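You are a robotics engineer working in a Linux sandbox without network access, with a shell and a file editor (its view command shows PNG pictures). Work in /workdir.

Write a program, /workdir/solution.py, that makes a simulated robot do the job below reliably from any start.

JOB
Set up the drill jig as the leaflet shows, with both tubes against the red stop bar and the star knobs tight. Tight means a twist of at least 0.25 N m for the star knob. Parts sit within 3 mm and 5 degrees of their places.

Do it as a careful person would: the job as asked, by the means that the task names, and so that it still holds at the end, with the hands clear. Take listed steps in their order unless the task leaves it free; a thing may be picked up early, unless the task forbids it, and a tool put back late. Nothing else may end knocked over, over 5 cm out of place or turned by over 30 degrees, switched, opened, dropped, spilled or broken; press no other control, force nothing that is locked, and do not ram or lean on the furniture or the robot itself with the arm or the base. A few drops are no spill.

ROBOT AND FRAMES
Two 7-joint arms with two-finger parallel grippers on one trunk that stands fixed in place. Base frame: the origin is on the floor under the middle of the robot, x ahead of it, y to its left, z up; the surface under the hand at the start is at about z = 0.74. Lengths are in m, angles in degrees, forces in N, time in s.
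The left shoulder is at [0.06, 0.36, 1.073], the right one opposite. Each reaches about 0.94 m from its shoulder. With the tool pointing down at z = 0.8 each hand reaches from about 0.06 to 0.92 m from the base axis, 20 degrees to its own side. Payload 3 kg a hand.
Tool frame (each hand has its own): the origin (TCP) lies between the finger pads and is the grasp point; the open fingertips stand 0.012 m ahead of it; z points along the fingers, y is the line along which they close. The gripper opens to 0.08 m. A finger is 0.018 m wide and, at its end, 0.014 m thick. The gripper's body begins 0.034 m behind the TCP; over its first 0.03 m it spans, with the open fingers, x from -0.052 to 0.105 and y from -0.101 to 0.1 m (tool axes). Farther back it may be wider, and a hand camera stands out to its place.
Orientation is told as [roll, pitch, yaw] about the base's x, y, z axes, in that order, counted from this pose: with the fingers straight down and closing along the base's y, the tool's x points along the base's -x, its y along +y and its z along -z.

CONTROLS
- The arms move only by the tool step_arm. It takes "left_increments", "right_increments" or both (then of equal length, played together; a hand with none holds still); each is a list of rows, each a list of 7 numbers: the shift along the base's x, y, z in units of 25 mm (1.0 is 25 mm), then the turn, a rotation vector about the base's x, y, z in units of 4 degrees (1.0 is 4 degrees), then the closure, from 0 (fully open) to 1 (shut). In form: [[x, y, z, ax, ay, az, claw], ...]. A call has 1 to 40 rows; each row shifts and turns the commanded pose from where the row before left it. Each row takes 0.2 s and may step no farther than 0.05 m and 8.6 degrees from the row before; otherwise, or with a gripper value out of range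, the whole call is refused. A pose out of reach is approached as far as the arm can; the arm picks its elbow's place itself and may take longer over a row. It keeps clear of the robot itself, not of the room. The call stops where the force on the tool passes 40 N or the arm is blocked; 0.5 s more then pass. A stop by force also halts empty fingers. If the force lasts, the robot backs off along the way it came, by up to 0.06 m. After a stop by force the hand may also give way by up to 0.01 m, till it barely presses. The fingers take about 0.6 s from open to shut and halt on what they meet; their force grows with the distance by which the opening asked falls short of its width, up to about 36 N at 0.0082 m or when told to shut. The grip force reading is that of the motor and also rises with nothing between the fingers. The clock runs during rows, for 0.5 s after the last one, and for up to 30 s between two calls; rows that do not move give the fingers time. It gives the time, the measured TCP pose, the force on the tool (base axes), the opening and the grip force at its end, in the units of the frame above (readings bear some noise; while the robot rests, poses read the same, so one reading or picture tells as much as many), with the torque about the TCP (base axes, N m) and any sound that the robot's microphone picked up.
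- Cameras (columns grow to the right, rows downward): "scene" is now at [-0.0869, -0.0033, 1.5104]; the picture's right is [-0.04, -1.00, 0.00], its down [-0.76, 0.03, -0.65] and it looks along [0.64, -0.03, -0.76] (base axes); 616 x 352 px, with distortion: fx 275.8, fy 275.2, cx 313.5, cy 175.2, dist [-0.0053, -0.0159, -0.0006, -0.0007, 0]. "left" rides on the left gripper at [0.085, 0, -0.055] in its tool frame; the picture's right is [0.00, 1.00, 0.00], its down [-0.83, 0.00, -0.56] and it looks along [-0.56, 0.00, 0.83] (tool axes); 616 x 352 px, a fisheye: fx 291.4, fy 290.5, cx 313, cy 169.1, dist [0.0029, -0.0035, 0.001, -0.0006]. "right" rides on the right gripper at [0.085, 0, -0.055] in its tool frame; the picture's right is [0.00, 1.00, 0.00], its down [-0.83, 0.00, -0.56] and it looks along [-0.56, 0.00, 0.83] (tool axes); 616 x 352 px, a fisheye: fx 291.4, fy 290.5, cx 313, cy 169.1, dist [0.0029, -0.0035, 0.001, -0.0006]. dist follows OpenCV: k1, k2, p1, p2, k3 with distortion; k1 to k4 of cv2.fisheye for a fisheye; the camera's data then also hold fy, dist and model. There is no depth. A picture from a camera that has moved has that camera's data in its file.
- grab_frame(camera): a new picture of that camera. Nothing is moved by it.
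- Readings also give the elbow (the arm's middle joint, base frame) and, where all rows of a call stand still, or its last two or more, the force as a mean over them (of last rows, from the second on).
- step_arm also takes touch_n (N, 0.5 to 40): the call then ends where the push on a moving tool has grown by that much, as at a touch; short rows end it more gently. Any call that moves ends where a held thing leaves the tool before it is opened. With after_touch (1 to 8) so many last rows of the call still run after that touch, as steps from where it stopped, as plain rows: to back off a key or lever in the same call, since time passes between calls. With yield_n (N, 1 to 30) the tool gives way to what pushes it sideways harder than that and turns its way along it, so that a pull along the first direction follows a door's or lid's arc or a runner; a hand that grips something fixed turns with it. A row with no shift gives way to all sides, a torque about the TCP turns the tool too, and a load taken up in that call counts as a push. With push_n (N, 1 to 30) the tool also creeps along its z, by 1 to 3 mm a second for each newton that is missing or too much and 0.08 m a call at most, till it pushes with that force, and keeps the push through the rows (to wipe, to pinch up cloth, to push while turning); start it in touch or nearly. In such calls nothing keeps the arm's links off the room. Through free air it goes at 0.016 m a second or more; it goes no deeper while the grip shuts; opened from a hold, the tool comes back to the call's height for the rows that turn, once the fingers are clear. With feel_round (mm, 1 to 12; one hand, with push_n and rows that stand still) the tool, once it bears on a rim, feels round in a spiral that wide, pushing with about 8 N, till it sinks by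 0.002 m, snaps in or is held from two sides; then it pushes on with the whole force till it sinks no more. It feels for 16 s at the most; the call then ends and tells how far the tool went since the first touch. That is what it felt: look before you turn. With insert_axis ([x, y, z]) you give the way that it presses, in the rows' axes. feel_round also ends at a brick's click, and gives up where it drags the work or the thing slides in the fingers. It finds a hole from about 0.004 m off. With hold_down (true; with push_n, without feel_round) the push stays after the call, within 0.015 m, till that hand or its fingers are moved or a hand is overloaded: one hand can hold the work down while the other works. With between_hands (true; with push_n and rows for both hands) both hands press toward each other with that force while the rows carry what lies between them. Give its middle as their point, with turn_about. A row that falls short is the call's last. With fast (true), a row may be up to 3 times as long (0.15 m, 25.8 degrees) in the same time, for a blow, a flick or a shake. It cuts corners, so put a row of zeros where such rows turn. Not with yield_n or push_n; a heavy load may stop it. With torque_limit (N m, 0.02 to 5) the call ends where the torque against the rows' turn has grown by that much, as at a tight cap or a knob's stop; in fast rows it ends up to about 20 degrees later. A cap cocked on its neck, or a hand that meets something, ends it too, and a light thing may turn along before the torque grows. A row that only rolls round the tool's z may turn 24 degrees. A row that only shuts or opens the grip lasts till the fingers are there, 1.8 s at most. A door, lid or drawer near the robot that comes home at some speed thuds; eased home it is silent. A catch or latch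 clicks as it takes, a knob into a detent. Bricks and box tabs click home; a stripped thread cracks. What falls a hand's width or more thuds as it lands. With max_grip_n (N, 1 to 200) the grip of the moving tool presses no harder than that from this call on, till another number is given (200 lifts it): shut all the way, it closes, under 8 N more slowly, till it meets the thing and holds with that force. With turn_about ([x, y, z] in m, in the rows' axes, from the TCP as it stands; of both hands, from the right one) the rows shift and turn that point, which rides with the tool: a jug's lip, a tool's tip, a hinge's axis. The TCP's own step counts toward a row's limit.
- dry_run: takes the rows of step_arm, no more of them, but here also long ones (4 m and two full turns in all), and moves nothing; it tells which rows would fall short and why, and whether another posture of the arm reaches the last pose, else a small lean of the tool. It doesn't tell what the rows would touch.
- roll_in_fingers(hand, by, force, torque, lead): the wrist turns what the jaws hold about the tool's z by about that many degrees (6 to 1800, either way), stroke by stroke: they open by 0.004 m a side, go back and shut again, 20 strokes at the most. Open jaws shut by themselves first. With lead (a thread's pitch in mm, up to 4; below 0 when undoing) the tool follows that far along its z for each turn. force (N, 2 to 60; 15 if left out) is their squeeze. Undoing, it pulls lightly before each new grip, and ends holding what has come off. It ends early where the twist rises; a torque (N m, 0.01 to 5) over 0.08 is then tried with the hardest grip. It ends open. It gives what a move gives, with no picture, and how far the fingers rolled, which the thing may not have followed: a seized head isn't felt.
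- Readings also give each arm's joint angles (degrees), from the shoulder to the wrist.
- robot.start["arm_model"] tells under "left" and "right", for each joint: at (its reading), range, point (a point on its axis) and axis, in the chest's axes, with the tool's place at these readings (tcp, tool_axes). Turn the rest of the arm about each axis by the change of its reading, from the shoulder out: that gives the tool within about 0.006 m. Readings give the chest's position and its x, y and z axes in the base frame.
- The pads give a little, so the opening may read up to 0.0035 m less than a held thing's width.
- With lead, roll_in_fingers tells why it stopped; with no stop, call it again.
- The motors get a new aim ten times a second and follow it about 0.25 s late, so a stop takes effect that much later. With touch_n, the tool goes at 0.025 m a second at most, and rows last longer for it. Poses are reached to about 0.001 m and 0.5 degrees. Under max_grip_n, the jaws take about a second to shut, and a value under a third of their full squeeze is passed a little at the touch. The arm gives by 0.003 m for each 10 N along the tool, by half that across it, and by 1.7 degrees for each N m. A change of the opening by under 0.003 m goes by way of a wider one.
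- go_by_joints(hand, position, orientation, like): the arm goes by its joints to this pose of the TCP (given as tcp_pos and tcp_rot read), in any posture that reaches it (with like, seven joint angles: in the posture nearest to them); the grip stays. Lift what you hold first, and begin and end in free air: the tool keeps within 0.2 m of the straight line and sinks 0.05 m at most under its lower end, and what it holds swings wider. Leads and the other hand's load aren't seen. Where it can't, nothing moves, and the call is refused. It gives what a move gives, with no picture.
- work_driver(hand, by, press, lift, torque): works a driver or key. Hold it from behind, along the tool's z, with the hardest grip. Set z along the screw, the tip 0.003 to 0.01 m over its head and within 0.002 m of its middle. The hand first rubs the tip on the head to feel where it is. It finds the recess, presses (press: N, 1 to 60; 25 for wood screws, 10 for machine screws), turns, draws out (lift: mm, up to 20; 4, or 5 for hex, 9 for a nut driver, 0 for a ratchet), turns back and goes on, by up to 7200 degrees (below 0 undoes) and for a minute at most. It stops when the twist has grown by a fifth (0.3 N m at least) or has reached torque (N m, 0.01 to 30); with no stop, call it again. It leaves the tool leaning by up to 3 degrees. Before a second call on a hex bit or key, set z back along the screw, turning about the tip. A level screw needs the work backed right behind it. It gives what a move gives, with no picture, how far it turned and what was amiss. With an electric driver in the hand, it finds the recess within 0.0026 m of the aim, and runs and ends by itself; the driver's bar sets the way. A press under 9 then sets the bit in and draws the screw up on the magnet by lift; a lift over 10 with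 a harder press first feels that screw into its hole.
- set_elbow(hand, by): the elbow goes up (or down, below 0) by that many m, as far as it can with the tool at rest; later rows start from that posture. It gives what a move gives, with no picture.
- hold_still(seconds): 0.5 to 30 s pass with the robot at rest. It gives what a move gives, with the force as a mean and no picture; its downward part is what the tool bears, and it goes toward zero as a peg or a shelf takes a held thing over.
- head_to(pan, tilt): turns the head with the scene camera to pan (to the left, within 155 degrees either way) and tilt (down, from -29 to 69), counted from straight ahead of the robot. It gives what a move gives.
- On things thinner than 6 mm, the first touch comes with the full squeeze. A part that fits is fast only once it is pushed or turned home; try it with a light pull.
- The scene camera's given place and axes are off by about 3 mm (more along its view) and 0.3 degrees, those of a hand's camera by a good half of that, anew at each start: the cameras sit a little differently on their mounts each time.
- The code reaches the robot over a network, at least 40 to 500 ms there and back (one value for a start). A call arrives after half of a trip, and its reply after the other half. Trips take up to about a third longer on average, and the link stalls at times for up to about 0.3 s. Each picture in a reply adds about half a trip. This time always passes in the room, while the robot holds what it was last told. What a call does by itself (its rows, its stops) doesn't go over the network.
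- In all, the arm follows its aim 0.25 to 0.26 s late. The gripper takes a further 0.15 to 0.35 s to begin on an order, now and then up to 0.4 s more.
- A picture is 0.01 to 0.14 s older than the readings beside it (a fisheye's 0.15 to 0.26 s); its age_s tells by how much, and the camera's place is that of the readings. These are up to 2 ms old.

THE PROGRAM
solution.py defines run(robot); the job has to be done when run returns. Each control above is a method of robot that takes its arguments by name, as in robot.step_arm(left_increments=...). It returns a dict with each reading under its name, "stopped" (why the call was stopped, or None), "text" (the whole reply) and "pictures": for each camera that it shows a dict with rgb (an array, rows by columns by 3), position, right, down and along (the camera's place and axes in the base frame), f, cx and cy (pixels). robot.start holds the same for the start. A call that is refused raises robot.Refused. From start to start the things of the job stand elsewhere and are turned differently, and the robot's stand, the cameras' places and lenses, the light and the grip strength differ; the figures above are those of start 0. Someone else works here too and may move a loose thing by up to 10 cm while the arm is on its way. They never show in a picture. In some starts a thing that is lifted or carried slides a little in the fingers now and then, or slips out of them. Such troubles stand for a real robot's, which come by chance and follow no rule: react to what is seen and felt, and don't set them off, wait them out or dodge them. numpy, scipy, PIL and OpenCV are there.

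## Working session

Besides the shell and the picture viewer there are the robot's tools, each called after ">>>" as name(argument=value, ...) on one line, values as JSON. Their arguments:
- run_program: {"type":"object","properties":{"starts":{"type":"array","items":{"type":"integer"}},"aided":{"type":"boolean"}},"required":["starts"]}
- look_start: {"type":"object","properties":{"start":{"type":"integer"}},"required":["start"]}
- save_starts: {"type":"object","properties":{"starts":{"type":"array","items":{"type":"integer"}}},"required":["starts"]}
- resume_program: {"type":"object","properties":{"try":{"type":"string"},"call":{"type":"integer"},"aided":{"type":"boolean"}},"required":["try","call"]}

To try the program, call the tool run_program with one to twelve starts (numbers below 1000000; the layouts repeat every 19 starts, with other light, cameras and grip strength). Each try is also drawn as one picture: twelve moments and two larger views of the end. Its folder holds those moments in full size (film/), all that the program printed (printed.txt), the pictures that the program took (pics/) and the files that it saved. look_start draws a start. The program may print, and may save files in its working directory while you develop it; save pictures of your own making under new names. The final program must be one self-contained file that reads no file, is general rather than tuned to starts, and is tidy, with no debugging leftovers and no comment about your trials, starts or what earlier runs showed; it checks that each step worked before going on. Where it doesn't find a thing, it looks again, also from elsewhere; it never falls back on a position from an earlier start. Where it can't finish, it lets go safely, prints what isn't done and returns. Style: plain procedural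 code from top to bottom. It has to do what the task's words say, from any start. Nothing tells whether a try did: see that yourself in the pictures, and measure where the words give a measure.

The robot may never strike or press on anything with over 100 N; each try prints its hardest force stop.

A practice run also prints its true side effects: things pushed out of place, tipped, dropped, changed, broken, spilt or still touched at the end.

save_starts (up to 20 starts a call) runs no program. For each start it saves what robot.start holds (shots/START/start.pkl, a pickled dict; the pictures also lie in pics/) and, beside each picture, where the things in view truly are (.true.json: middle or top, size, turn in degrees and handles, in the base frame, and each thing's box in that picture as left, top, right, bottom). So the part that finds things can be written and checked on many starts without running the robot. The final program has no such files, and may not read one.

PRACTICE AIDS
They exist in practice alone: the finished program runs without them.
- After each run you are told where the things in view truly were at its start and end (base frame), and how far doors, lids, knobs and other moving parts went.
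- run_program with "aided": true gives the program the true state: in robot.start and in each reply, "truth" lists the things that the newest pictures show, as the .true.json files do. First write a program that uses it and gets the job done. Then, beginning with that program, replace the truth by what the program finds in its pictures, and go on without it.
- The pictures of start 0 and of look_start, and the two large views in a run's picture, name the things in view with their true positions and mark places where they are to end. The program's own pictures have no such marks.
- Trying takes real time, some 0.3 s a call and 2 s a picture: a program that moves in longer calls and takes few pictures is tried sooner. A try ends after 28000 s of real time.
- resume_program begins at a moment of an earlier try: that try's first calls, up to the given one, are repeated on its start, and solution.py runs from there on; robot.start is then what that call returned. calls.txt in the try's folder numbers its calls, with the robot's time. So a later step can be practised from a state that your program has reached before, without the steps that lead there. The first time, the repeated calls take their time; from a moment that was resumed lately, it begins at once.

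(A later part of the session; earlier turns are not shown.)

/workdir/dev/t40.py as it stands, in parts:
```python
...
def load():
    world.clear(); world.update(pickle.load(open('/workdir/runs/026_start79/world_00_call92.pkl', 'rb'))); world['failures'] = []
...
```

>>> run_program(starts=[200,201,202,203,204,205,206,207,208,209])

```text
start 200: the program ran to its end; ended at 1494 s after 549 calls; force stops 0; side effects: none; picture: runs/031_start200/film.png
truly, at the start (base frame, m): tube saddle middle [0.708, 0.383, 0.755], turned 160.0 degrees; tube saddle middle [0.43, 0.024, 0.755], turned 99.0 degrees; tube saddle middle [0.485, 0.321, 0.755], turned -179.0 degrees; tube saddle middle [0.431, 0.121, 0.755], turned -81.0 degrees; stop bar middle [0.636, 0.202, 0.762], turned -91.0 degrees; undrilled tube middle [0.59, -0.3, 0.77], turned -90.0 degrees; undrilled tube middle [0.65, -0.3, 0.77], turned -90.0 degrees; clamp strap middle [0.697, 0.113, 0.748], turned 42.0 degrees; drill bush middle [0.463, -0.209, 0.756], turned 93.0 degrees; drill bush middle [0.362, -0.321, 0.751], turned -5.0 degrees; clamp strap middle [0.492, 0.203, 0.748], turned -119.0 degrees; drill bush middle [0.392, -0.125, 0.751], turned -41.0 degrees; drill bush middle [0.446, -0.104, 0.751], turned 5.0 degrees; star knob middle [0.387, -0.197, 0.758], turned -169.0 degrees; star knob middle [0.392, -0.392, 0.758], turned -116.0 degrees
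truly, at the end (base frame, m): tube saddle middle [0.536, 0.08, 0.771], turned -90.0 degrees; tube saddle middle [0.536, -0.08, 0.771], turned 90.0 degrees; tube saddle middle [0.604, -0.079, 0.771], turned -90.0 degrees; tube saddle middle [0.604, 0.081, 0.771], turned -90.0 degrees; stop bar middle [0.57, 0.11, 0.779], turned -90.0 degrees; undrilled tube middle [0.536, 0.002, 0.79], turned -90.0 degrees; undrilled tube middle [0.604, 0.001, 0.79], turned -90.0 degrees; clamp strap middle [0.571, -0.041, 0.807], turned 90.0 degrees; drill bush middle [0.605, 0.042, 0.815], turned -127.0 degrees; drill bush middle [0.536, 0.042, 0.815], turned 37.0 degrees; clamp strap middle [0.571, 0.042, 0.807], turned -90.0 degrees; drill bush middle [0.537, -0.041, 0.815], turned -130.0 degrees; drill bush middle [0.604, -0.041, 0.815], turned 151.0 degrees; star knob middle [0.57, 0.042, 0.833], turned -2.0 degrees; star knob middle [0.57, -0.042, 0.833], turned -136.0 degrees

start 201: the program ran to its end; ended at 1452 s after 550 calls; force stops 0; side effects: none; picture: runs/031_start201/film.png
truly, at the start (base frame, m): tube saddle middle [0.558, 0.358, 0.755], turned 94.0 degrees; tube saddle middle [0.44, 0.117, 0.755], turned 57.0 degrees; tube saddle middle [0.777, 0.51, 0.755], turned 55.0 degrees; tube saddle middle [0.604, 0.239, 0.755], turned 106.0 degrees; stop bar middle [0.755, 0.154, 0.762], turned 16.0 degrees; undrilled tube middle [0.515, -0.197, 0.757], turned 92.0 degrees; undrilled tube middle [0.7, -0.25, 0.77], turned -90.0 degrees; clamp strap middle [0.452, 0.279, 0.748], turned 9.0 degrees; drill bush middle [0.49, 0.179, 0.751], turned 176.0 degrees; drill bush middle [0.606, -0.392, 0.751], turned 0.0 degrees; clamp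 strap middle [0.568, 0.54, 0.748], turned -136.0 degrees; drill bush middle [0.468, -0.052, 0.751], turned -144.0 degrees; drill bush middle [0.425, -0.041, 0.751], turned 9.0 degrees; star knob middle [0.398, -0.16, 0.758], turned 66.0 degrees; star knob middle [0.462, -0.256, 0.758], turned -140.0 degrees; leaflet middle [0.933, -0.014, 0.873], turned -94.0 degrees
truly, at the end (base frame, m): tube saddle middle [0.586, -0.03, 0.771], turned 90.0 degrees; tube saddle middle [0.654, 0.13, 0.771], turned 90.0 degrees; tube saddle middle [0.586, 0.13, 0.771], turned -90.0 degrees; tube saddle middle [0.654, -0.03, 0.771], turned 90.0 degrees; stop bar middle [0.62, 0.159, 0.779], turned 90.0 degrees; undrilled tube middle [0.586, 0.051, 0.79], turned 90.0 degrees; undrilled tube middle [0.654, 0.051, 0.79], turned -90.0 degrees; clamp strap middle [0.62, 0.092, 0.806], turned 91.0 degrees; drill bush middle [0.654, 0.093, 0.815], turned -65.0 degrees; drill bush middle [0.586, 0.091, 0.815], turned -91.0 degrees; clamp strap middle [0.62, 0.008, 0.806], turned -91.0 degrees; drill bush middle [0.587, 0.008, 0.815], turned 66.0 degrees; drill bush middle [0.654, 0.007, 0.815], turned -140.0 degrees; star knob middle [0.62, 0.008, 0.833], turned 167.0 degrees; star knob middle [0.62, 0.092, 0.833], turned 73.0 degrees

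start 202: the program ran to its end; ended at 1756 s after 633 calls; force stops 0; side effects: none; picture: runs/031_start202/film.png
truly, at the start (base frame, m): tube saddle middle [0.513, 0.313, 0.755], turned -144.0 degrees; tube saddle middle [0.596, 0.333, 0.755], turned 87.0 degrees; tube saddle middle [0.376, -0.042, 0.755], turned -80.0 degrees; tube saddle middle [0.381, 0.214, 0.755], turned 5.0 degrees; stop bar middle [0.669, 0.19, 0.762], turned 89.0 degrees; undrilled tube middle [0.59, -0.3, 0.77], turned -90.0 degrees; undrilled tube middle [0.65, -0.3, 0.77], turned -90.0 degrees; clamp strap middle [0.701, 0.054, 0.748], turned -158.0 degrees; drill bush middle [0.515, -0.486, 0.751], turned -172.0 degrees; drill bush middle [0.438, -0.407, 0.749], turned -176.0 degrees; clamp strap middle [0.777, 0.321, 0.748], turned -9.0 degrees; drill bush middle [0.419, 0.002, 0.751], turned -76.0 degrees; drill bush middle [0.47, -0.159, 0.751], turned -108.0 degrees; star knob middle [0.449, -0.25, 0.763], turned -90.0 degrees; star knob middle [0.575, -0.496, 0.758], turned -105.0 degrees
truly, at the end (base frame, m): tube saddle middle [0.604, -0.079, 0.771], turned -90.0 degrees; tube saddle middle [0.536, 0.08, 0.771], turned -90.0 degrees; tube saddle middle [0.536, -0.08, 0.771], turned -90.0 degrees; tube saddle middle [0.604, 0.08, 0.771], turned 90.0 degrees; stop bar middle [0.57, 0.109, 0.779], turned 90.0 degrees; undrilled tube middle [0.536, 0.001, 0.79], turned -90.0 degrees; undrilled tube middle [0.604, 0.001, 0.79], turned -90.0 degrees; clamp strap middle [0.569, 0.043, 0.807], turned 90.0 degrees; drill bush middle [0.604, 0.043, 0.815], turned -173.0 degrees; drill bush middle [0.535, 0.043, 0.815], turned 113.0 degrees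; clamp strap middle [0.569, -0.042, 0.807], turned -89.0 degrees; drill bush middle [0.604, -0.042, 0.815], turned -61.0 degrees; drill bush middle [0.535, -0.043, 0.815], turned 113.0 degrees; star knob middle [0.57, 0.042, 0.833], turned 163.0 degrees; star knob middle [0.57, -0.042, 0.833], turned 154.0 degrees

start 203: the program ran to its end; ended at 1979 s after 830 calls; force stops 0; side effects: none; picture: runs/031_start203/film.png
truly, at the start (base frame, m): tube saddle middle [0.728, 0.129, 0.755], turned 30.0 degrees; tube saddle middle [0.603, 0.297, 0.755], turned -174.0 degrees; tube saddle middle [0.838, 0.398, 0.755], turned -160.0 degrees; tube saddle middle [0.596, 0.447, 0.755], turned -26.0 degrees; stop bar middle [0.764, 0.282, 0.762], turned 20.0 degrees; undrilled tube middle [0.64, -0.2, 0.77], turned -90.0 degrees; undrilled tube middle [0.7, -0.2, 0.77], turned -90.0 degrees; clamp strap middle [0.517, 0.302, 0.748], turned 123.0 degrees; drill bush middle [0.403, -0.054, 0.751], turned -28.0 degrees; drill bush middle [0.452, 0.199, 0.751], turned -101.0 degrees; clamp strap middle [0.637, 0.609, 0.748], turned -145.0 degrees; drill bush middle [0.5, -0.219, 0.756], turned 37.0 degrees; drill bush middle [0.463, 0.023, 0.751], turned -141.0 degrees; star knob middle [0.427, -0.17, 0.758], turned 28.0 degrees; star knob middle [0.507, -0.335, 0.758], turned -12.0 degrees
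truly, at the end (base frame, m): tube saddle middle [0.586, 0.18, 0.771], turned -90.0 degrees; tube saddle middle [0.654, 0.18, 0.771], turned 90.0 degrees; tube saddle middle [0.586, 0.02, 0.771], turned 90.0 degrees; tube saddle middle [0.654, 0.02, 0.771], turned 90.0 degrees; stop bar middle [0.62, 0.209, 0.779], turned -90.0 degrees; undrilled tube middle [0.586, 0.101, 0.79], turned -90.0 degrees; undrilled tube middle [0.654, 0.101, 0.79], turned -90.0 degrees; clamp strap middle [0.62, 0.058, 0.806], turned 89.0 degrees; drill bush middle [0.654, 0.143, 0.815], turned -88.0 degrees; drill bush middle [0.586, 0.142, 0.815], turned -49.0 degrees; clamp strap middle [0.62, 0.142, 0.806], turned 90.0 degrees; drill bush middle [0.585, 0.059, 0.815], turned 53.0 degrees; drill bush middle [0.653, 0.058, 0.815], turned 159.0 degrees; star knob middle [0.62, 0.058, 0.833], turned 83.0 degrees; star knob middle [0.62, 0.142, 0.833], turned -175.0 degrees

start 204: the program ran to its end; ended at 1677 s after 626 calls; force stops 0; side effects: none; picture: runs/031_start204/film.png
truly, at the start (base frame, m): tube saddle middle [0.635, 0.324, 0.755], turned -37.0 degrees; tube saddle middle [0.56, 0.385, 0.755], turned -10.0 degrees; tube saddle middle [0.592, 0.58, 0.755], turned 57.0 degrees; tube saddle middle [0.653, 0.411, 0.755], turned -14.0 degrees; stop bar middle [0.774, 0.107, 0.762], turned 20.0 degrees; undrilled tube middle [0.64, -0.2, 0.77], turned -90.0 degrees; undrilled tube middle [0.783, -0.231, 0.755], turned 126.0 degrees; clamp strap middle [0.47, 0.197, 0.748], turned -114.0 degrees; drill bush middle [0.418, 0.058, 0.751], turned 5.0 degrees; drill bush middle [0.684, -0.055, 0.751], turned 73.0 degrees; clamp strap middle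 [0.558, 0.47, 0.748], turned 74.0 degrees; drill bush middle [0.47, 0.117, 0.751], turned 179.0 degrees; drill bush middle [0.512, -0.03, 0.749], turned 89.0 degrees; star knob middle [0.448, -0.076, 0.758], turned -106.0 degrees; star knob middle [0.466, -0.214, 0.758], turned -175.0 degrees; leaflet middle [0.934, 0.155, 0.873], turned -88.0 degrees
truly, at the end (base frame, m): tube saddle middle [0.654, 0.021, 0.771], turned -90.0 degrees; tube saddle middle [0.586, 0.02, 0.771], turned -90.0 degrees; tube saddle middle [0.586, 0.18, 0.771], turned -90.0 degrees; tube saddle middle [0.654, 0.181, 0.771], turned -90.0 degrees; stop bar middle [0.62, 0.209, 0.779], turned 90.0 degrees; undrilled tube middle [0.586, 0.101, 0.79], turned -90.0 degrees; undrilled tube middle [0.654, 0.101, 0.79], turned 90.0 degrees; clamp strap middle [0.619, 0.059, 0.806], turned -90.0 degrees; drill bush middle [0.653, 0.143, 0.815], turned -145.0 degrees; drill bush middle [0.586, 0.143, 0.815], turned 179.0 degrees; clamp strap middle [0.619, 0.143, 0.806], turned 90.0 degrees; drill bush middle [0.653, 0.059, 0.815], turned -157.0 degrees; drill bush middle [0.586, 0.059, 0.815], turned -67.0 degrees; star knob middle [0.62, 0.142, 0.833], turned -147.0 degrees; star knob middle [0.62, 0.058, 0.833], turned -172.0 degrees

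start 205: the program ran to its end; ended at 1610 s after 652 calls; force stops 0; side effects: none; picture: runs/031_start205/film.png
truly, at the start (base frame, m): tube saddle middle [0.75, 0.374, 0.755], turned 26.0 degrees; tube saddle middle [0.428, 0.373, 0.755], turned -52.0 degrees; tube saddle middle [0.755, 0.19, 0.755], turned -16.0 degrees; tube saddle middle [0.526, 0.216, 0.755], turned 159.0 degrees; stop bar middle [0.657, 0.278, 0.762], turned 79.0 degrees; undrilled tube middle [0.64, -0.25, 0.77], turned -90.0 degrees; undrilled tube middle [0.766, -0.314, 0.752], turned 44.0 degrees; clamp strap middle [0.556, 0.352, 0.748], turned -117.0 degrees; drill bush middle [0.439, 0.136, 0.751], turned -178.0 degrees; drill bush middle [0.783, -0.157, 0.751], turned 18.0 degrees; clamp strap middle [0.531, 0.532, 0.748], turned -126.0 degrees; drill bush middle [0.777, -0.051, 0.751], turned -79.0 degrees; drill bush middle [0.512, -0.088, 0.749], turned 93.0 degrees; star knob middle [0.499, -0.2, 0.763], turned -90.0 degrees; star knob middle [0.494, -0.381, 0.758], turned -140.0 degrees
truly, at the end (base frame, m): tube saddle middle [0.654, 0.131, 0.771], turned 90.0 degrees; tube saddle middle [0.654, -0.029, 0.771], turned -90.0 degrees; tube saddle middle [0.586, 0.13, 0.771], turned -90.0 degrees; tube saddle middle [0.586, -0.03, 0.771], turned 90.0 degrees; stop bar middle [0.62, 0.159, 0.779], turned -90.0 degrees; undrilled tube middle [0.586, 0.051, 0.79], turned -90.0 degrees; undrilled tube middle [0.654, 0.051, 0.79], turned 90.0 degrees; clamp strap middle [0.62, 0.093, 0.806], turned -90.0 degrees; drill bush middle [0.653, 0.093, 0.815], turned -111.0 degrees; drill bush middle [0.586, 0.093, 0.815], turned 3.0 degrees;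 clamp strap middle [0.62, 0.009, 0.806], turned -90.0 degrees; drill bush middle [0.654, 0.009, 0.815], turned -111.0 degrees; drill bush middle [0.585, 0.008, 0.815], turned -112.0 degrees; star knob middle [0.62, 0.092, 0.833], turned 75.0 degrees; star knob middle [0.62, 0.008, 0.833], turned -20.0 degrees

start 206: the program ran to its end; ended at 1601 s after 570 calls; force stops 0; side effects: none; picture: runs/031_start206/film.png
truly, at the start (base frame, m): tube saddle middle [0.765, -0.07, 0.755], turned 86.0 degrees; tube saddle middle [0.486, -0.011, 0.755], turned -67.0 degrees; tube saddle middle [0.534, 0.321, 0.755], turned 43.0 degrees; tube saddle middle [0.579, 0.462, 0.755], turned 159.0 degrees; stop bar middle [0.686, 0.229, 0.762], turned 71.0 degrees; undrilled tube middle [0.64, -0.3, 0.77], turned -90.0 degrees; undrilled tube middle [0.764, -0.335, 0.752], turned 91.0 degrees; clamp strap middle [0.466, 0.106, 0.748], turned 99.0 degrees; drill bush middle [0.48, -0.426, 0.751], turned -12.0 degrees; drill bush middle [0.723, -0.149, 0.751], turned 19.0 degrees; clamp strap middle [0.822, 0.298, 0.748], turned -152.0 degrees; drill bush middle [0.4, -0.241, 0.751], turned 18.0 degrees; drill bush middle [0.693, -0.338, 0.755], turned -161.0 degrees; star knob middle [0.499, -0.25, 0.763], turned -90.0 degrees; star knob middle [0.548, -0.404, 0.758], turned 49.0 degrees
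truly, at the end (base frame, m): tube saddle middle [0.586, 0.08, 0.771], turned -90.0 degrees; tube saddle middle [0.586, -0.08, 0.771], turned -90.0 degrees; tube saddle middle [0.654, 0.08, 0.771], turned 90.0 degrees; tube saddle middle [0.654, -0.08, 0.771], turned -90.0 degrees; stop bar middle [0.62, 0.109, 0.779], turned 90.0 degrees; undrilled tube middle [0.586, 0.001, 0.79], turned -90.0 degrees; undrilled tube middle [0.654, 0.001, 0.79], turned -90.0 degrees; clamp strap middle [0.619, 0.042, 0.806], turned -90.0 degrees; drill bush middle [0.586, 0.043, 0.815], turned -99.0 degrees; drill bush middle [0.653, 0.042, 0.815], turned -98.0 degrees; clamp strap middle [0.619, -0.042, 0.806], turned -88.0 degrees; drill bush middle [0.653, -0.041, 0.815], turned -95.0 degrees; drill bush middle [0.585, -0.044, 0.815], turned -54.0 degrees; star knob middle [0.62, 0.042, 0.833], turned -16.0 degrees; star knob middle [0.62, -0.042, 0.833], turned 99.0 degrees

start 207: the program ran to its end; ended at 1671 s after 636 calls; force stops 0; side effects: none; picture: runs/031_start207/film.png
truly, at the start (base frame, m): tube saddle middle [0.478, -0.001, 0.755], turned -177.0 degrees; tube saddle middle [0.556, 0.346, 0.755], turned -83.0 degrees; tube saddle middle [0.598, 0.237, 0.755], turned -116.0 degrees; tube saddle middle [0.723, 0.444, 0.755], turned 147.0 degrees; stop bar middle [0.848, 0.068, 0.762], turned -176.0 degrees; undrilled tube middle [0.69, -0.25, 0.77], turned -90.0 degrees; undrilled tube middle [0.751, -0.351, 0.765], turned -88.0 degrees; clamp strap middle [0.834, 0.337, 0.748], turned 180.0 degrees; drill bush middle [0.537, 0.016, 0.751], turned -29.0 degrees; drill bush middle [0.498, -0.173, 0.751], turned -64.0 degrees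; clamp strap middle [0.719, 0.276, 0.748], turned -36.0 degrees; drill bush middle [0.477, -0.262, 0.751], turned 33.0 degrees; drill bush middle [0.645, -0.255, 0.751], turned -50.0 degrees; star knob middle [0.49, -0.112, 0.758], turned 173.0 degrees; star knob middle [0.545, -0.239, 0.763], turned 91.0 degrees
truly, at the end (base frame, m): tube saddle middle [0.704, 0.13, 0.771], turned -90.0 degrees; tube saddle middle [0.636, -0.03, 0.771], turned 90.0 degrees; tube saddle middle [0.636, 0.13, 0.771], turned 90.0 degrees; tube saddle middle [0.704, -0.03, 0.771], turned -90.0 degrees; stop bar middle [0.67, 0.159, 0.779], turned -90.0 degrees; undrilled tube middle [0.636, 0.051, 0.79], turned -90.0 degrees; undrilled tube middle [0.704, 0.051, 0.79], turned -90.0 degrees; clamp strap middle [0.671, 0.008, 0.806], turned 90.0 degrees; drill bush middle [0.636, 0.092, 0.815], turned 67.0 degrees; drill bush middle [0.705, 0.093, 0.815], turned 97.0 degrees; clamp strap middle [0.671, 0.092, 0.806], turned 90.0 degrees; drill bush middle [0.704, 0.008, 0.815], turned 155.0 degrees; drill bush middle [0.636, 0.008, 0.815], turned 85.0 degrees; star knob middle [0.67, 0.092, 0.833], turned -45.0 degrees; star knob middle [0.67, 0.008, 0.833], turned -168.0 degrees

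start 208: the program ran to its end; ended at 1540 s after 574 calls; force stops 0; side effects: none; picture: runs/031_start208/film.png
truly, at the start (base frame, m): tube saddle middle [0.464, 0.105, 0.755], turned -150.0 degrees; tube saddle middle [0.509, 0.459, 0.755], turned -12.0 degrees; tube saddle middle [0.437, 0.281, 0.755], turned -76.0 degrees; tube saddle middle [0.471, 0.194, 0.755], turned 113.0 degrees; stop bar middle [0.756, 0.18, 0.762], turned 155.0 degrees; undrilled tube middle [0.64, -0.25, 0.77], turned -90.0 degrees; undrilled tube middle [0.7, -0.25, 0.77], turned -90.0 degrees; clamp strap middle [0.639, 0.496, 0.748], turned 106.0 degrees; drill bush middle [0.526, -0.144, 0.751], turned -12.0 degrees; drill bush middle [0.575, -0.132, 0.751], turned -35.0 degrees; clamp strap middle [0.6, 0.35, 0.748], turned -75.0 degrees; drill bush middle [0.757, -0.197, 0.751], turned -171.0 degrees; drill bush middle [0.41, -0.201, 0.751], turned -121.0 degrees; star knob middle [0.499, -0.2, 0.763], turned -90.0 degrees; star knob middle [0.535, -0.384, 0.758], turned -31.0 degrees
truly, at the end (base frame, m): tube saddle middle [0.654, 0.13, 0.771], turned -90.0 degrees; tube saddle middle [0.586, 0.131, 0.771], turned 90.0 degrees; tube saddle middle [0.586, -0.03, 0.771], turned -90.0 degrees; tube saddle middle [0.654, -0.03, 0.771], turned 90.0 degrees; stop bar middle [0.62, 0.159, 0.779], turned 90.0 degrees; undrilled tube middle [0.586, 0.051, 0.79], turned -90.0 degrees; undrilled tube middle [0.654, 0.051, 0.79], turned -90.0 degrees; clamp strap middle [0.62, 0.093, 0.806], turned 91.0 degrees; drill bush middle [0.585, 0.092, 0.815], turned -42.0 degrees; drill bush middle [0.653, 0.093, 0.815], turned -159.0 degrees; clamp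 strap middle [0.62, 0.009, 0.806], turned -90.0 degrees; drill bush middle [0.654, 0.009, 0.815], turned -52.0 degrees; drill bush middle [0.586, 0.009, 0.815], turned -1.0 degrees; star knob middle [0.62, 0.092, 0.833], turned 58.0 degrees; star knob middle [0.62, 0.008, 0.833], turned 96.0 degrees

start 209: the program ran to its end; ended at 1776 s after 662 calls; force stops 0; side effects: none; picture: runs/031_start209/film.png
truly, at the start (base frame, m): tube saddle middle [0.458, 0.071, 0.755], turned -22.0 degrees; tube saddle middle [0.72, 0.203, 0.755], turned -38.0 degrees; tube saddle middle [0.515, 0.266, 0.755], turned -85.0 degrees; tube saddle middle [0.63, 0.27, 0.755], turned -63.0 degrees; stop bar middle [0.462, 0.179, 0.762], turned -91.0 degrees; undrilled tube middle [0.64, -0.3, 0.77], turned -90.0 degrees; undrilled tube middle [0.749, -0.341, 0.752], turned 80.0 degrees; clamp strap middle [0.43, 0.283, 0.748], turned 174.0 degrees; drill bush middle [0.436, -0.353, 0.751], turned -125.0 degrees; drill bush middle [0.726, -0.069, 0.749], turned -92.0 degrees; clamp strap middle [0.735, 0.409, 0.748], turned -31.0 degrees; drill bush middle [0.748, -0.095, 0.751], turned 76.0 degrees; drill bush middle [0.42, -0.128, 0.751], turned -4.0 degrees; star knob middle [0.438, -0.248, 0.758], turned 121.0 degrees; star knob middle [0.552, -0.441, 0.758], turned -125.0 degrees
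truly, at the end (base frame, m): tube saddle middle [0.654, 0.081, 0.771], turned -90.0 degrees; tube saddle middle [0.654, -0.079, 0.771], turned -90.0 degrees; tube saddle middle [0.586, -0.079, 0.771], turned -90.0 degrees; tube saddle middle [0.586, 0.08, 0.771], turned 90.0 degrees; stop bar middle [0.62, 0.109, 0.779], turned -90.0 degrees; undrilled tube middle [0.586, 0.001, 0.79], turned -90.0 degrees; undrilled tube middle [0.654, 0.001, 0.79], turned 90.0 degrees; clamp strap middle [0.619, -0.042, 0.806], turned -89.0 degrees; drill bush middle [0.653, 0.043, 0.815], turned -94.0 degrees; drill bush middle [0.585, 0.042, 0.815], turned -127.0 degrees; clamp strap middle [0.619, 0.043, 0.807], turned 92.0 degrees; drill bush middle [0.585, -0.043, 0.815], turned 52.0 degrees; drill bush middle [0.654, -0.041, 0.815], turned 114.0 degrees; star knob middle [0.62, 0.042, 0.833], turned 95.0 degrees; star knob middle [0.62, -0.042, 0.833], turned 24.0 degrees
```

```bash
cd /workdir; cp solution.py /tmp/solution_final_v1.py; for d in runs/031_*; do echo "$d: $(cat $d/printed.txt | head -5)"; done; ls runs/031_start200 runs/031_start200/film | head -40; grep -c roll_in runs/031_*/calls.txt
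```

```text
runs/031_start200: 
runs/031_start201: 
runs/031_start202: 
runs/031_start203: 
runs/031_start204: 
runs/031_start205: 
runs/031_start206: 
runs/031_start207: 
runs/031_start208: 
runs/031_start209: 
runs/031_start200:
calls.txt
film
film.png
pics
printed.txt
solution.py

runs/031_start200/film:
00_0s.png
01_36s.png
02_78s.png
03_132s.png
04_226s.png
05_316s.png
06_450s.png
07_633s.png
08_836s.png
09_1083s.png
10_1286s.png
11_1494s.png
runs/031_start200/calls.txt:8
runs/031_start201/calls.txt:8
runs/031_start202/calls.txt:8
runs/031_start203/calls.txt:8
runs/031_start204/calls.txt:8
runs/031_start205/calls.txt:8
runs/031_start206/calls.txt:8
runs/031_start207/calls.txt:8
runs/031_start208/calls.txt:8
runs/031_start209/calls.txt:8
```

View /workdir/runs/031_start203/film.png

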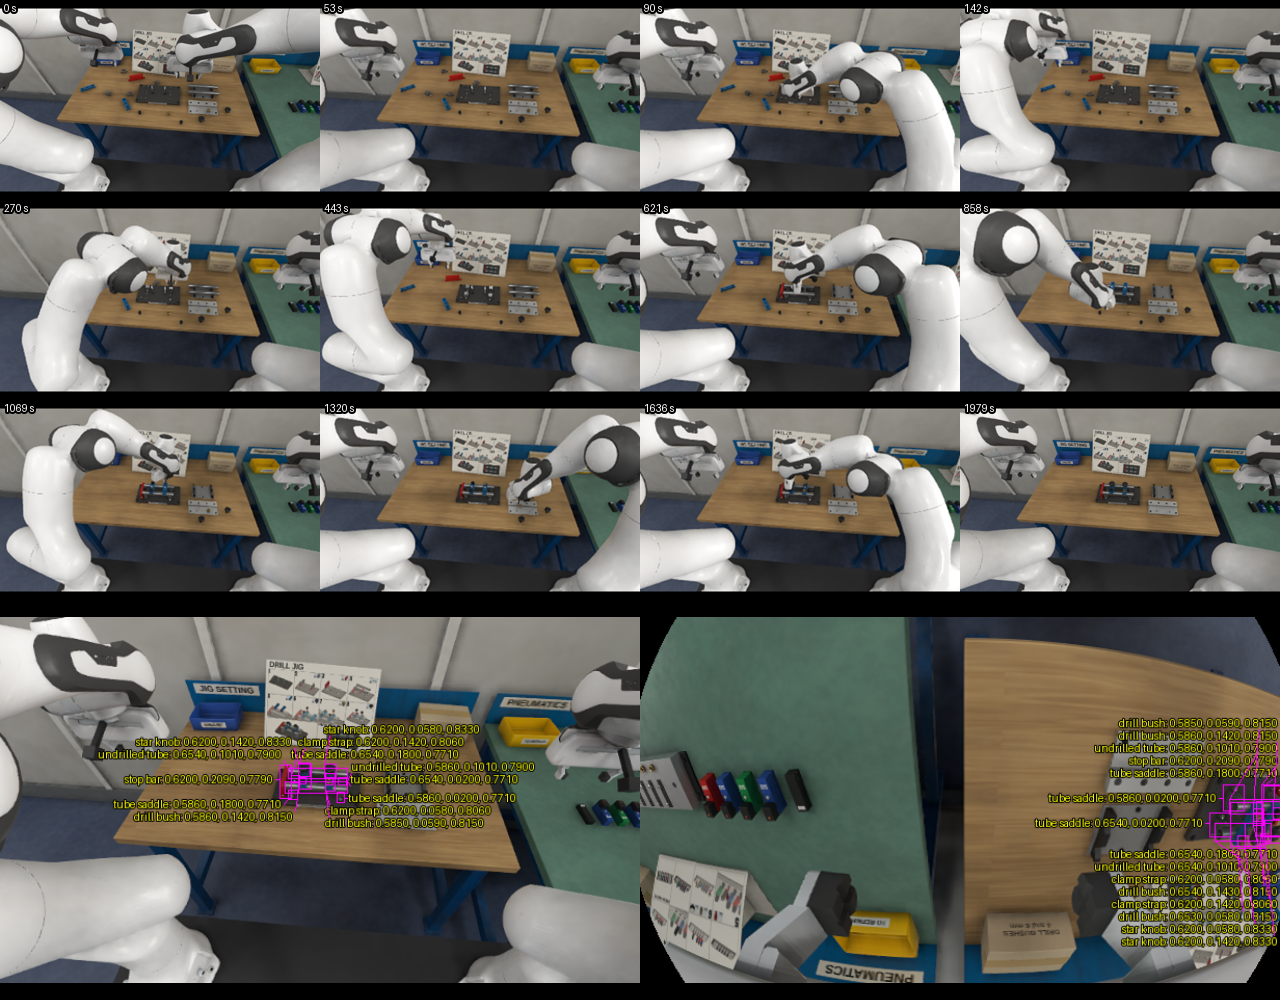

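```bash
cd /workdir; awk '{$1="";$2="";$3=""; print}' runs/031_*/calls.txt | cut -c1-150 | sort | uniq -c | sort -rn | head -20; ls runs/031_start203/pics | tail -8; for d in runs/031_*; do echo $d $(ls $d/pics/*.png | wc -l); done
```

```text
   4301    step_arm
    723    go_by_joints
    704    grab_frame
    474    dry_run
     80    roll_in_fingers
827_right.json
827_right.png
843_left.json
843_left.png
848_right.json
848_right.png
876_right.json
876_right.png
runs/031_start200 64
runs/031_start201 62
runs/031_start202 78
runs/031_start203 97
runs/031_start204 76
runs/031_start205 80
runs/031_start206 64
runs/031_start207 75
runs/031_start208 62
runs/031_start209 76
```

```bash
cd /workdir; cat > dev/t44.py <<'E'
import glob, sys, cv2, numpy as np
ims = []
for d in sorted(glob.glob(sys.argv[1])):
    f = sorted(glob.glob(d + '/pics/*.png'), key=lambda p: int(p.split('/')[-1].split('_')[0]))[-1]
    im = cv2.imread(f); cv2.putText(im, d.split('/')[-1], (5, 20), 0, 0.6, (0, 255, 255), 2); ims.append(im)
while len(ims) % 3: ims.append(0 * ims[0])
cv2.imwrite(sys.argv[2], np.vstack([np.hstack(ims[i:i + 3]) for i in range(0, len(ims), 3)]))
E
python3 dev/t44.py 'runs/031_*' my/ends031.png
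cat > dev/t45.py <<'E'
import glob, sys, json, numpy as np
for d in sorted(glob.glob(sys.argv[1])):
    fs = sorted(glob.glob(d + '/pics/*.json'), key=lambda p: int(p.split('/')[-1].split('_')[0]))
    out = []
    for f in fs[24:]:
        j = json.load(open(f)); p, a = np.array(j['position']), np.array(j['along'])
        s = (p[2] - 0.76) / -a[2]; q = p + s * a
        out.append('%s(%.0f)' % (f.split('/')[-1][:-5].replace('_right', 'R').replace('_left', 'L'), s * 100))
    print(d, ' '.join(out))
E
python3 dev/t45.py 'runs/031_*'
```

```text
runs/031_start200 117L(14) 134L(16) 139L(14) 159L(16) 164L(14) 183L(15) 188R(14) 211R(15) 217L(17) 233L(18) 239R(25) 260L(26) 265L(26) 269L(26) 292R(25) 310R(18) 331L(19) 336L(15) 354L(20) 358L(16) 379L(20) 385R(23) 389R(15) 409R(22) 413R(22) 418R(14) 432R(22) 437R(22) 441R(14) 460R(22) 464R(23) 468R(14) 487R(22) 521L(19) 527R(22) 531R(15) 553R(25) 567R(23) 571R(15) 595R(25)
runs/031_start201 118L(14) 139L(16) 143L(14) 161L(15) 166L(14) 185L(15) 189L(14) 208L(16) 212L(17) 232L(19) 237R(25) 258R(18) 278R(24) 301R(19) 321L(19) 325L(16) 348L(20) 353L(15) 369L(20) 373L(22) 377L(14) 396L(23) 400L(23) 405R(14) 422R(22) 427L(23) 432L(14) 453L(22) 457L(22) 461L(14) 481L(22) 515L(19) 519L(23) 524R(15) 546R(25) 562L(23) 567R(15) 593R(25)
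runs/031_start202 118L(14) 134L(16) 139L(14) 158L(16) 163L(14) 180L(16) 185R(14) 203R(15) 209L(17) 226L(19) 231R(25) 247R(18) 269R(25) 287L(26) 291L(26) 295L(26) 317L(19) 324R(15) 339R(13) 344L(19) 349R(16) 366R(20) 372L(15) 388L(13) 392L(15) 412L(20) 417R(23) 421R(14) 437R(22) 441R(23) 445R(14) 470R(61) 474R(22) 479R(14) 496R(22) 500R(22) 505R(13) 518R(16) 522R(22) 527R(14) 543R(13) 547R(23) 552R(14) 571R(-110) 575R(26) 580R(26) 584R(26) 609L(19) 616R(22) 620R(15) 641R(25) 654R(22) 658R(15) 681R(25)
runs/031_start203 117L(14) 147L(15) 151L(14) 179L(16) 183L(15) 202L(17) 206L(14) 232L(16) 236L(17) 255L(26) 259L(26) 263L(26) 268L(19) 272L(19) 276L(19) 281L(17) 300L(19) 305R(26) 323R(18) 345R(25) 367L(26) 371L(26) 375L(26) 394L(19) 398L(16) 418L(20) 422L(14) 455L(17) 459L(15) 484L(21) 488L(22) 493L(14) 509L(26) 513L(26) 517L(26) 522L(16) 526L(16) 530L(16) 534L(23) 538L(14) 558L(22) 562L(22) 566L(14) 589L(22) 593L(23) 597L(14) 622L(22) 626L(22) 632R(15) 653R(26) 657R(26) 661R(26) 665R(17) 669R(18) 673R(18) 679L(23) 684R(14) 705R(26) 710R(26) 714R(26) 718R(16) 722R(17) 726R(17) 731L(23) 736R(15) 758R(22) 793L(19) 797L(23) 802R(15) 827R(25) 843L(22) 848R(15) 876R(25)
runs/031_start204 120L(14) 140L(15) 145L(14) 167L(16) 172L(14) 176L(26) 181L(26) 185L(26) 190L(16) 194L(16) 199L(16) 203L(15) 221L(16) 225L(14) 244L(15) 248L(17) 269L(18) 274R(23) 302L(26) 306L(26) 310L(26) 329R(26) 353L(26) 357L(26) 361L(26) 378L(19) 382L(15) 397L(20) 401L(16) 419L(20) 423L(23) 427L(14) 450L(22) 454L(23) 459L(14) 482L(23) 487L(23) 491L(14) 511L(22) 515L(23) 519L(13) 540L(30) 544L(26) 548L(26) 552L(26) 593L(19) 597L(23) 602L(15) 624L(25) 644L(23) 650R(15) 674R(25)
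runs/031_start205 117L(15) 138L(16) 143L(14) 161L(16) 166L(14) 186L(17) 190L(14) 211L(16) 216L(17) 233L(26) 238L(26) 242L(26) 247L(19) 251L(19) 255L(19) 260L(17) 286L(26) 290L(26) 294L(26) 299R(23) 315R(18) 337R(25) 359R(18) 379L(19) 383L(16) 403L(21) 407L(16) 437L(26) 441L(26) 445L(26) 451R(23) 457L(14) 473L(22) 479R(22) 483R(14) 502R(22) 507R(22) 511R(14) 533L(26) 537L(26) 541L(26) 547R(22) 552L(13) 569L(30) 573L(26) 577L(26) 581L(26) 608L(19) 614R(23) 619R(15) 642L(26) 647L(26) 651L(26) 669R(22) 673R(15) 699R(25)
runs/031_start206 119L(14) 141L(16) 145L(14) 170L(15) 175R(14) 198R(15) 202R(14) 224R(15) 230L(17) 248L(18) 254R(23) 272R(18) 291R(25) 310R(18) 333L(19) 337L(15) 358L(20) 362L(16) 380L(22) 387R(22) 391R(14) 411R(22) 415R(22) 420R(14) 440R(22) 444R(22) 448R(14) 468R(22) 472R(23) 476R(14) 496R(26) 500R(26) 504R(26) 534L(19) 541R(22) 545R(15) 573R(25) 589R(23) 593R(15) 618R(24)
runs/031_start207 119L(14) 141L(15) 145L(14) 162L(16) 167L(14) 186L(16) 190L(14) 211L(15) 216L(17) 234L(20) 238L(17) 257L(18) 262R(25) 282R(18) 301R(25) 316R(18) 337L(19) 341L(15) 360L(20) 364L(15) 379L(20) 386R(23) 390R(14) 405R(22) 409R(23) 413R(14) 431R(22) 435R(22) 440R(14) 462R(22) 466R(22) 470R(14) 490R(22) 530L(19) 536R(22) 540R(15) 563R(25) 577R(23) 581R(15) 603R(26) 607R(26) 611R(26) 615R(17) 619R(17) 624R(17) 628R(23) 632R(15) 648R(19) 652R(22) 656R(15) 683R(25)
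runs/031_start208 120L(14) 142L(15) 146L(14) 167L(15) 172L(14) 195L(16) 200L(14) 231L(16) 235L(17) 251L(18) 256R(25) 279R(18) 303R(25) 322R(18) 341L(19) 345L(16) 364L(20) 368L(16) 387L(20) 391L(23) 398R(14) 413R(22) 419L(23) 424R(14) 446R(22) 450R(22) 454R(14) 480R(22) 484R(23) 489R(14) 510R(22) 544L(19) 548L(23) 554R(15) 577R(25) 596R(22) 600R(15) 621R(25)
runs/031_start209 118L(14) 143L(15) 148L(15) 170L(15) 175L(14) 195L(15) 199L(14) 225L(15) 230L(17) 246L(18) 252R(23) 268R(18) 289R(25) 309L(26) 313L(26) 317L(26) 333L(19) 337L(15) 361L(20) 365L(15) 383L(21) 387L(23) 393R(14) 412R(22) 418L(22) 423R(14) 438R(14) 443L(22) 449R(13) 474R(-18) 479L(22) 484R(14) 503R(22) 508L(22) 513R(14) 528R(22) 569L(19) 573L(23) 580R(15) 584R(26) 588R(26) 592R(26) 596R(17) 600R(17) 604R(17) 632L(19) 636L(23) 643R(15) 668R(25) 684L(23) 689R(15) 709R(25)
```

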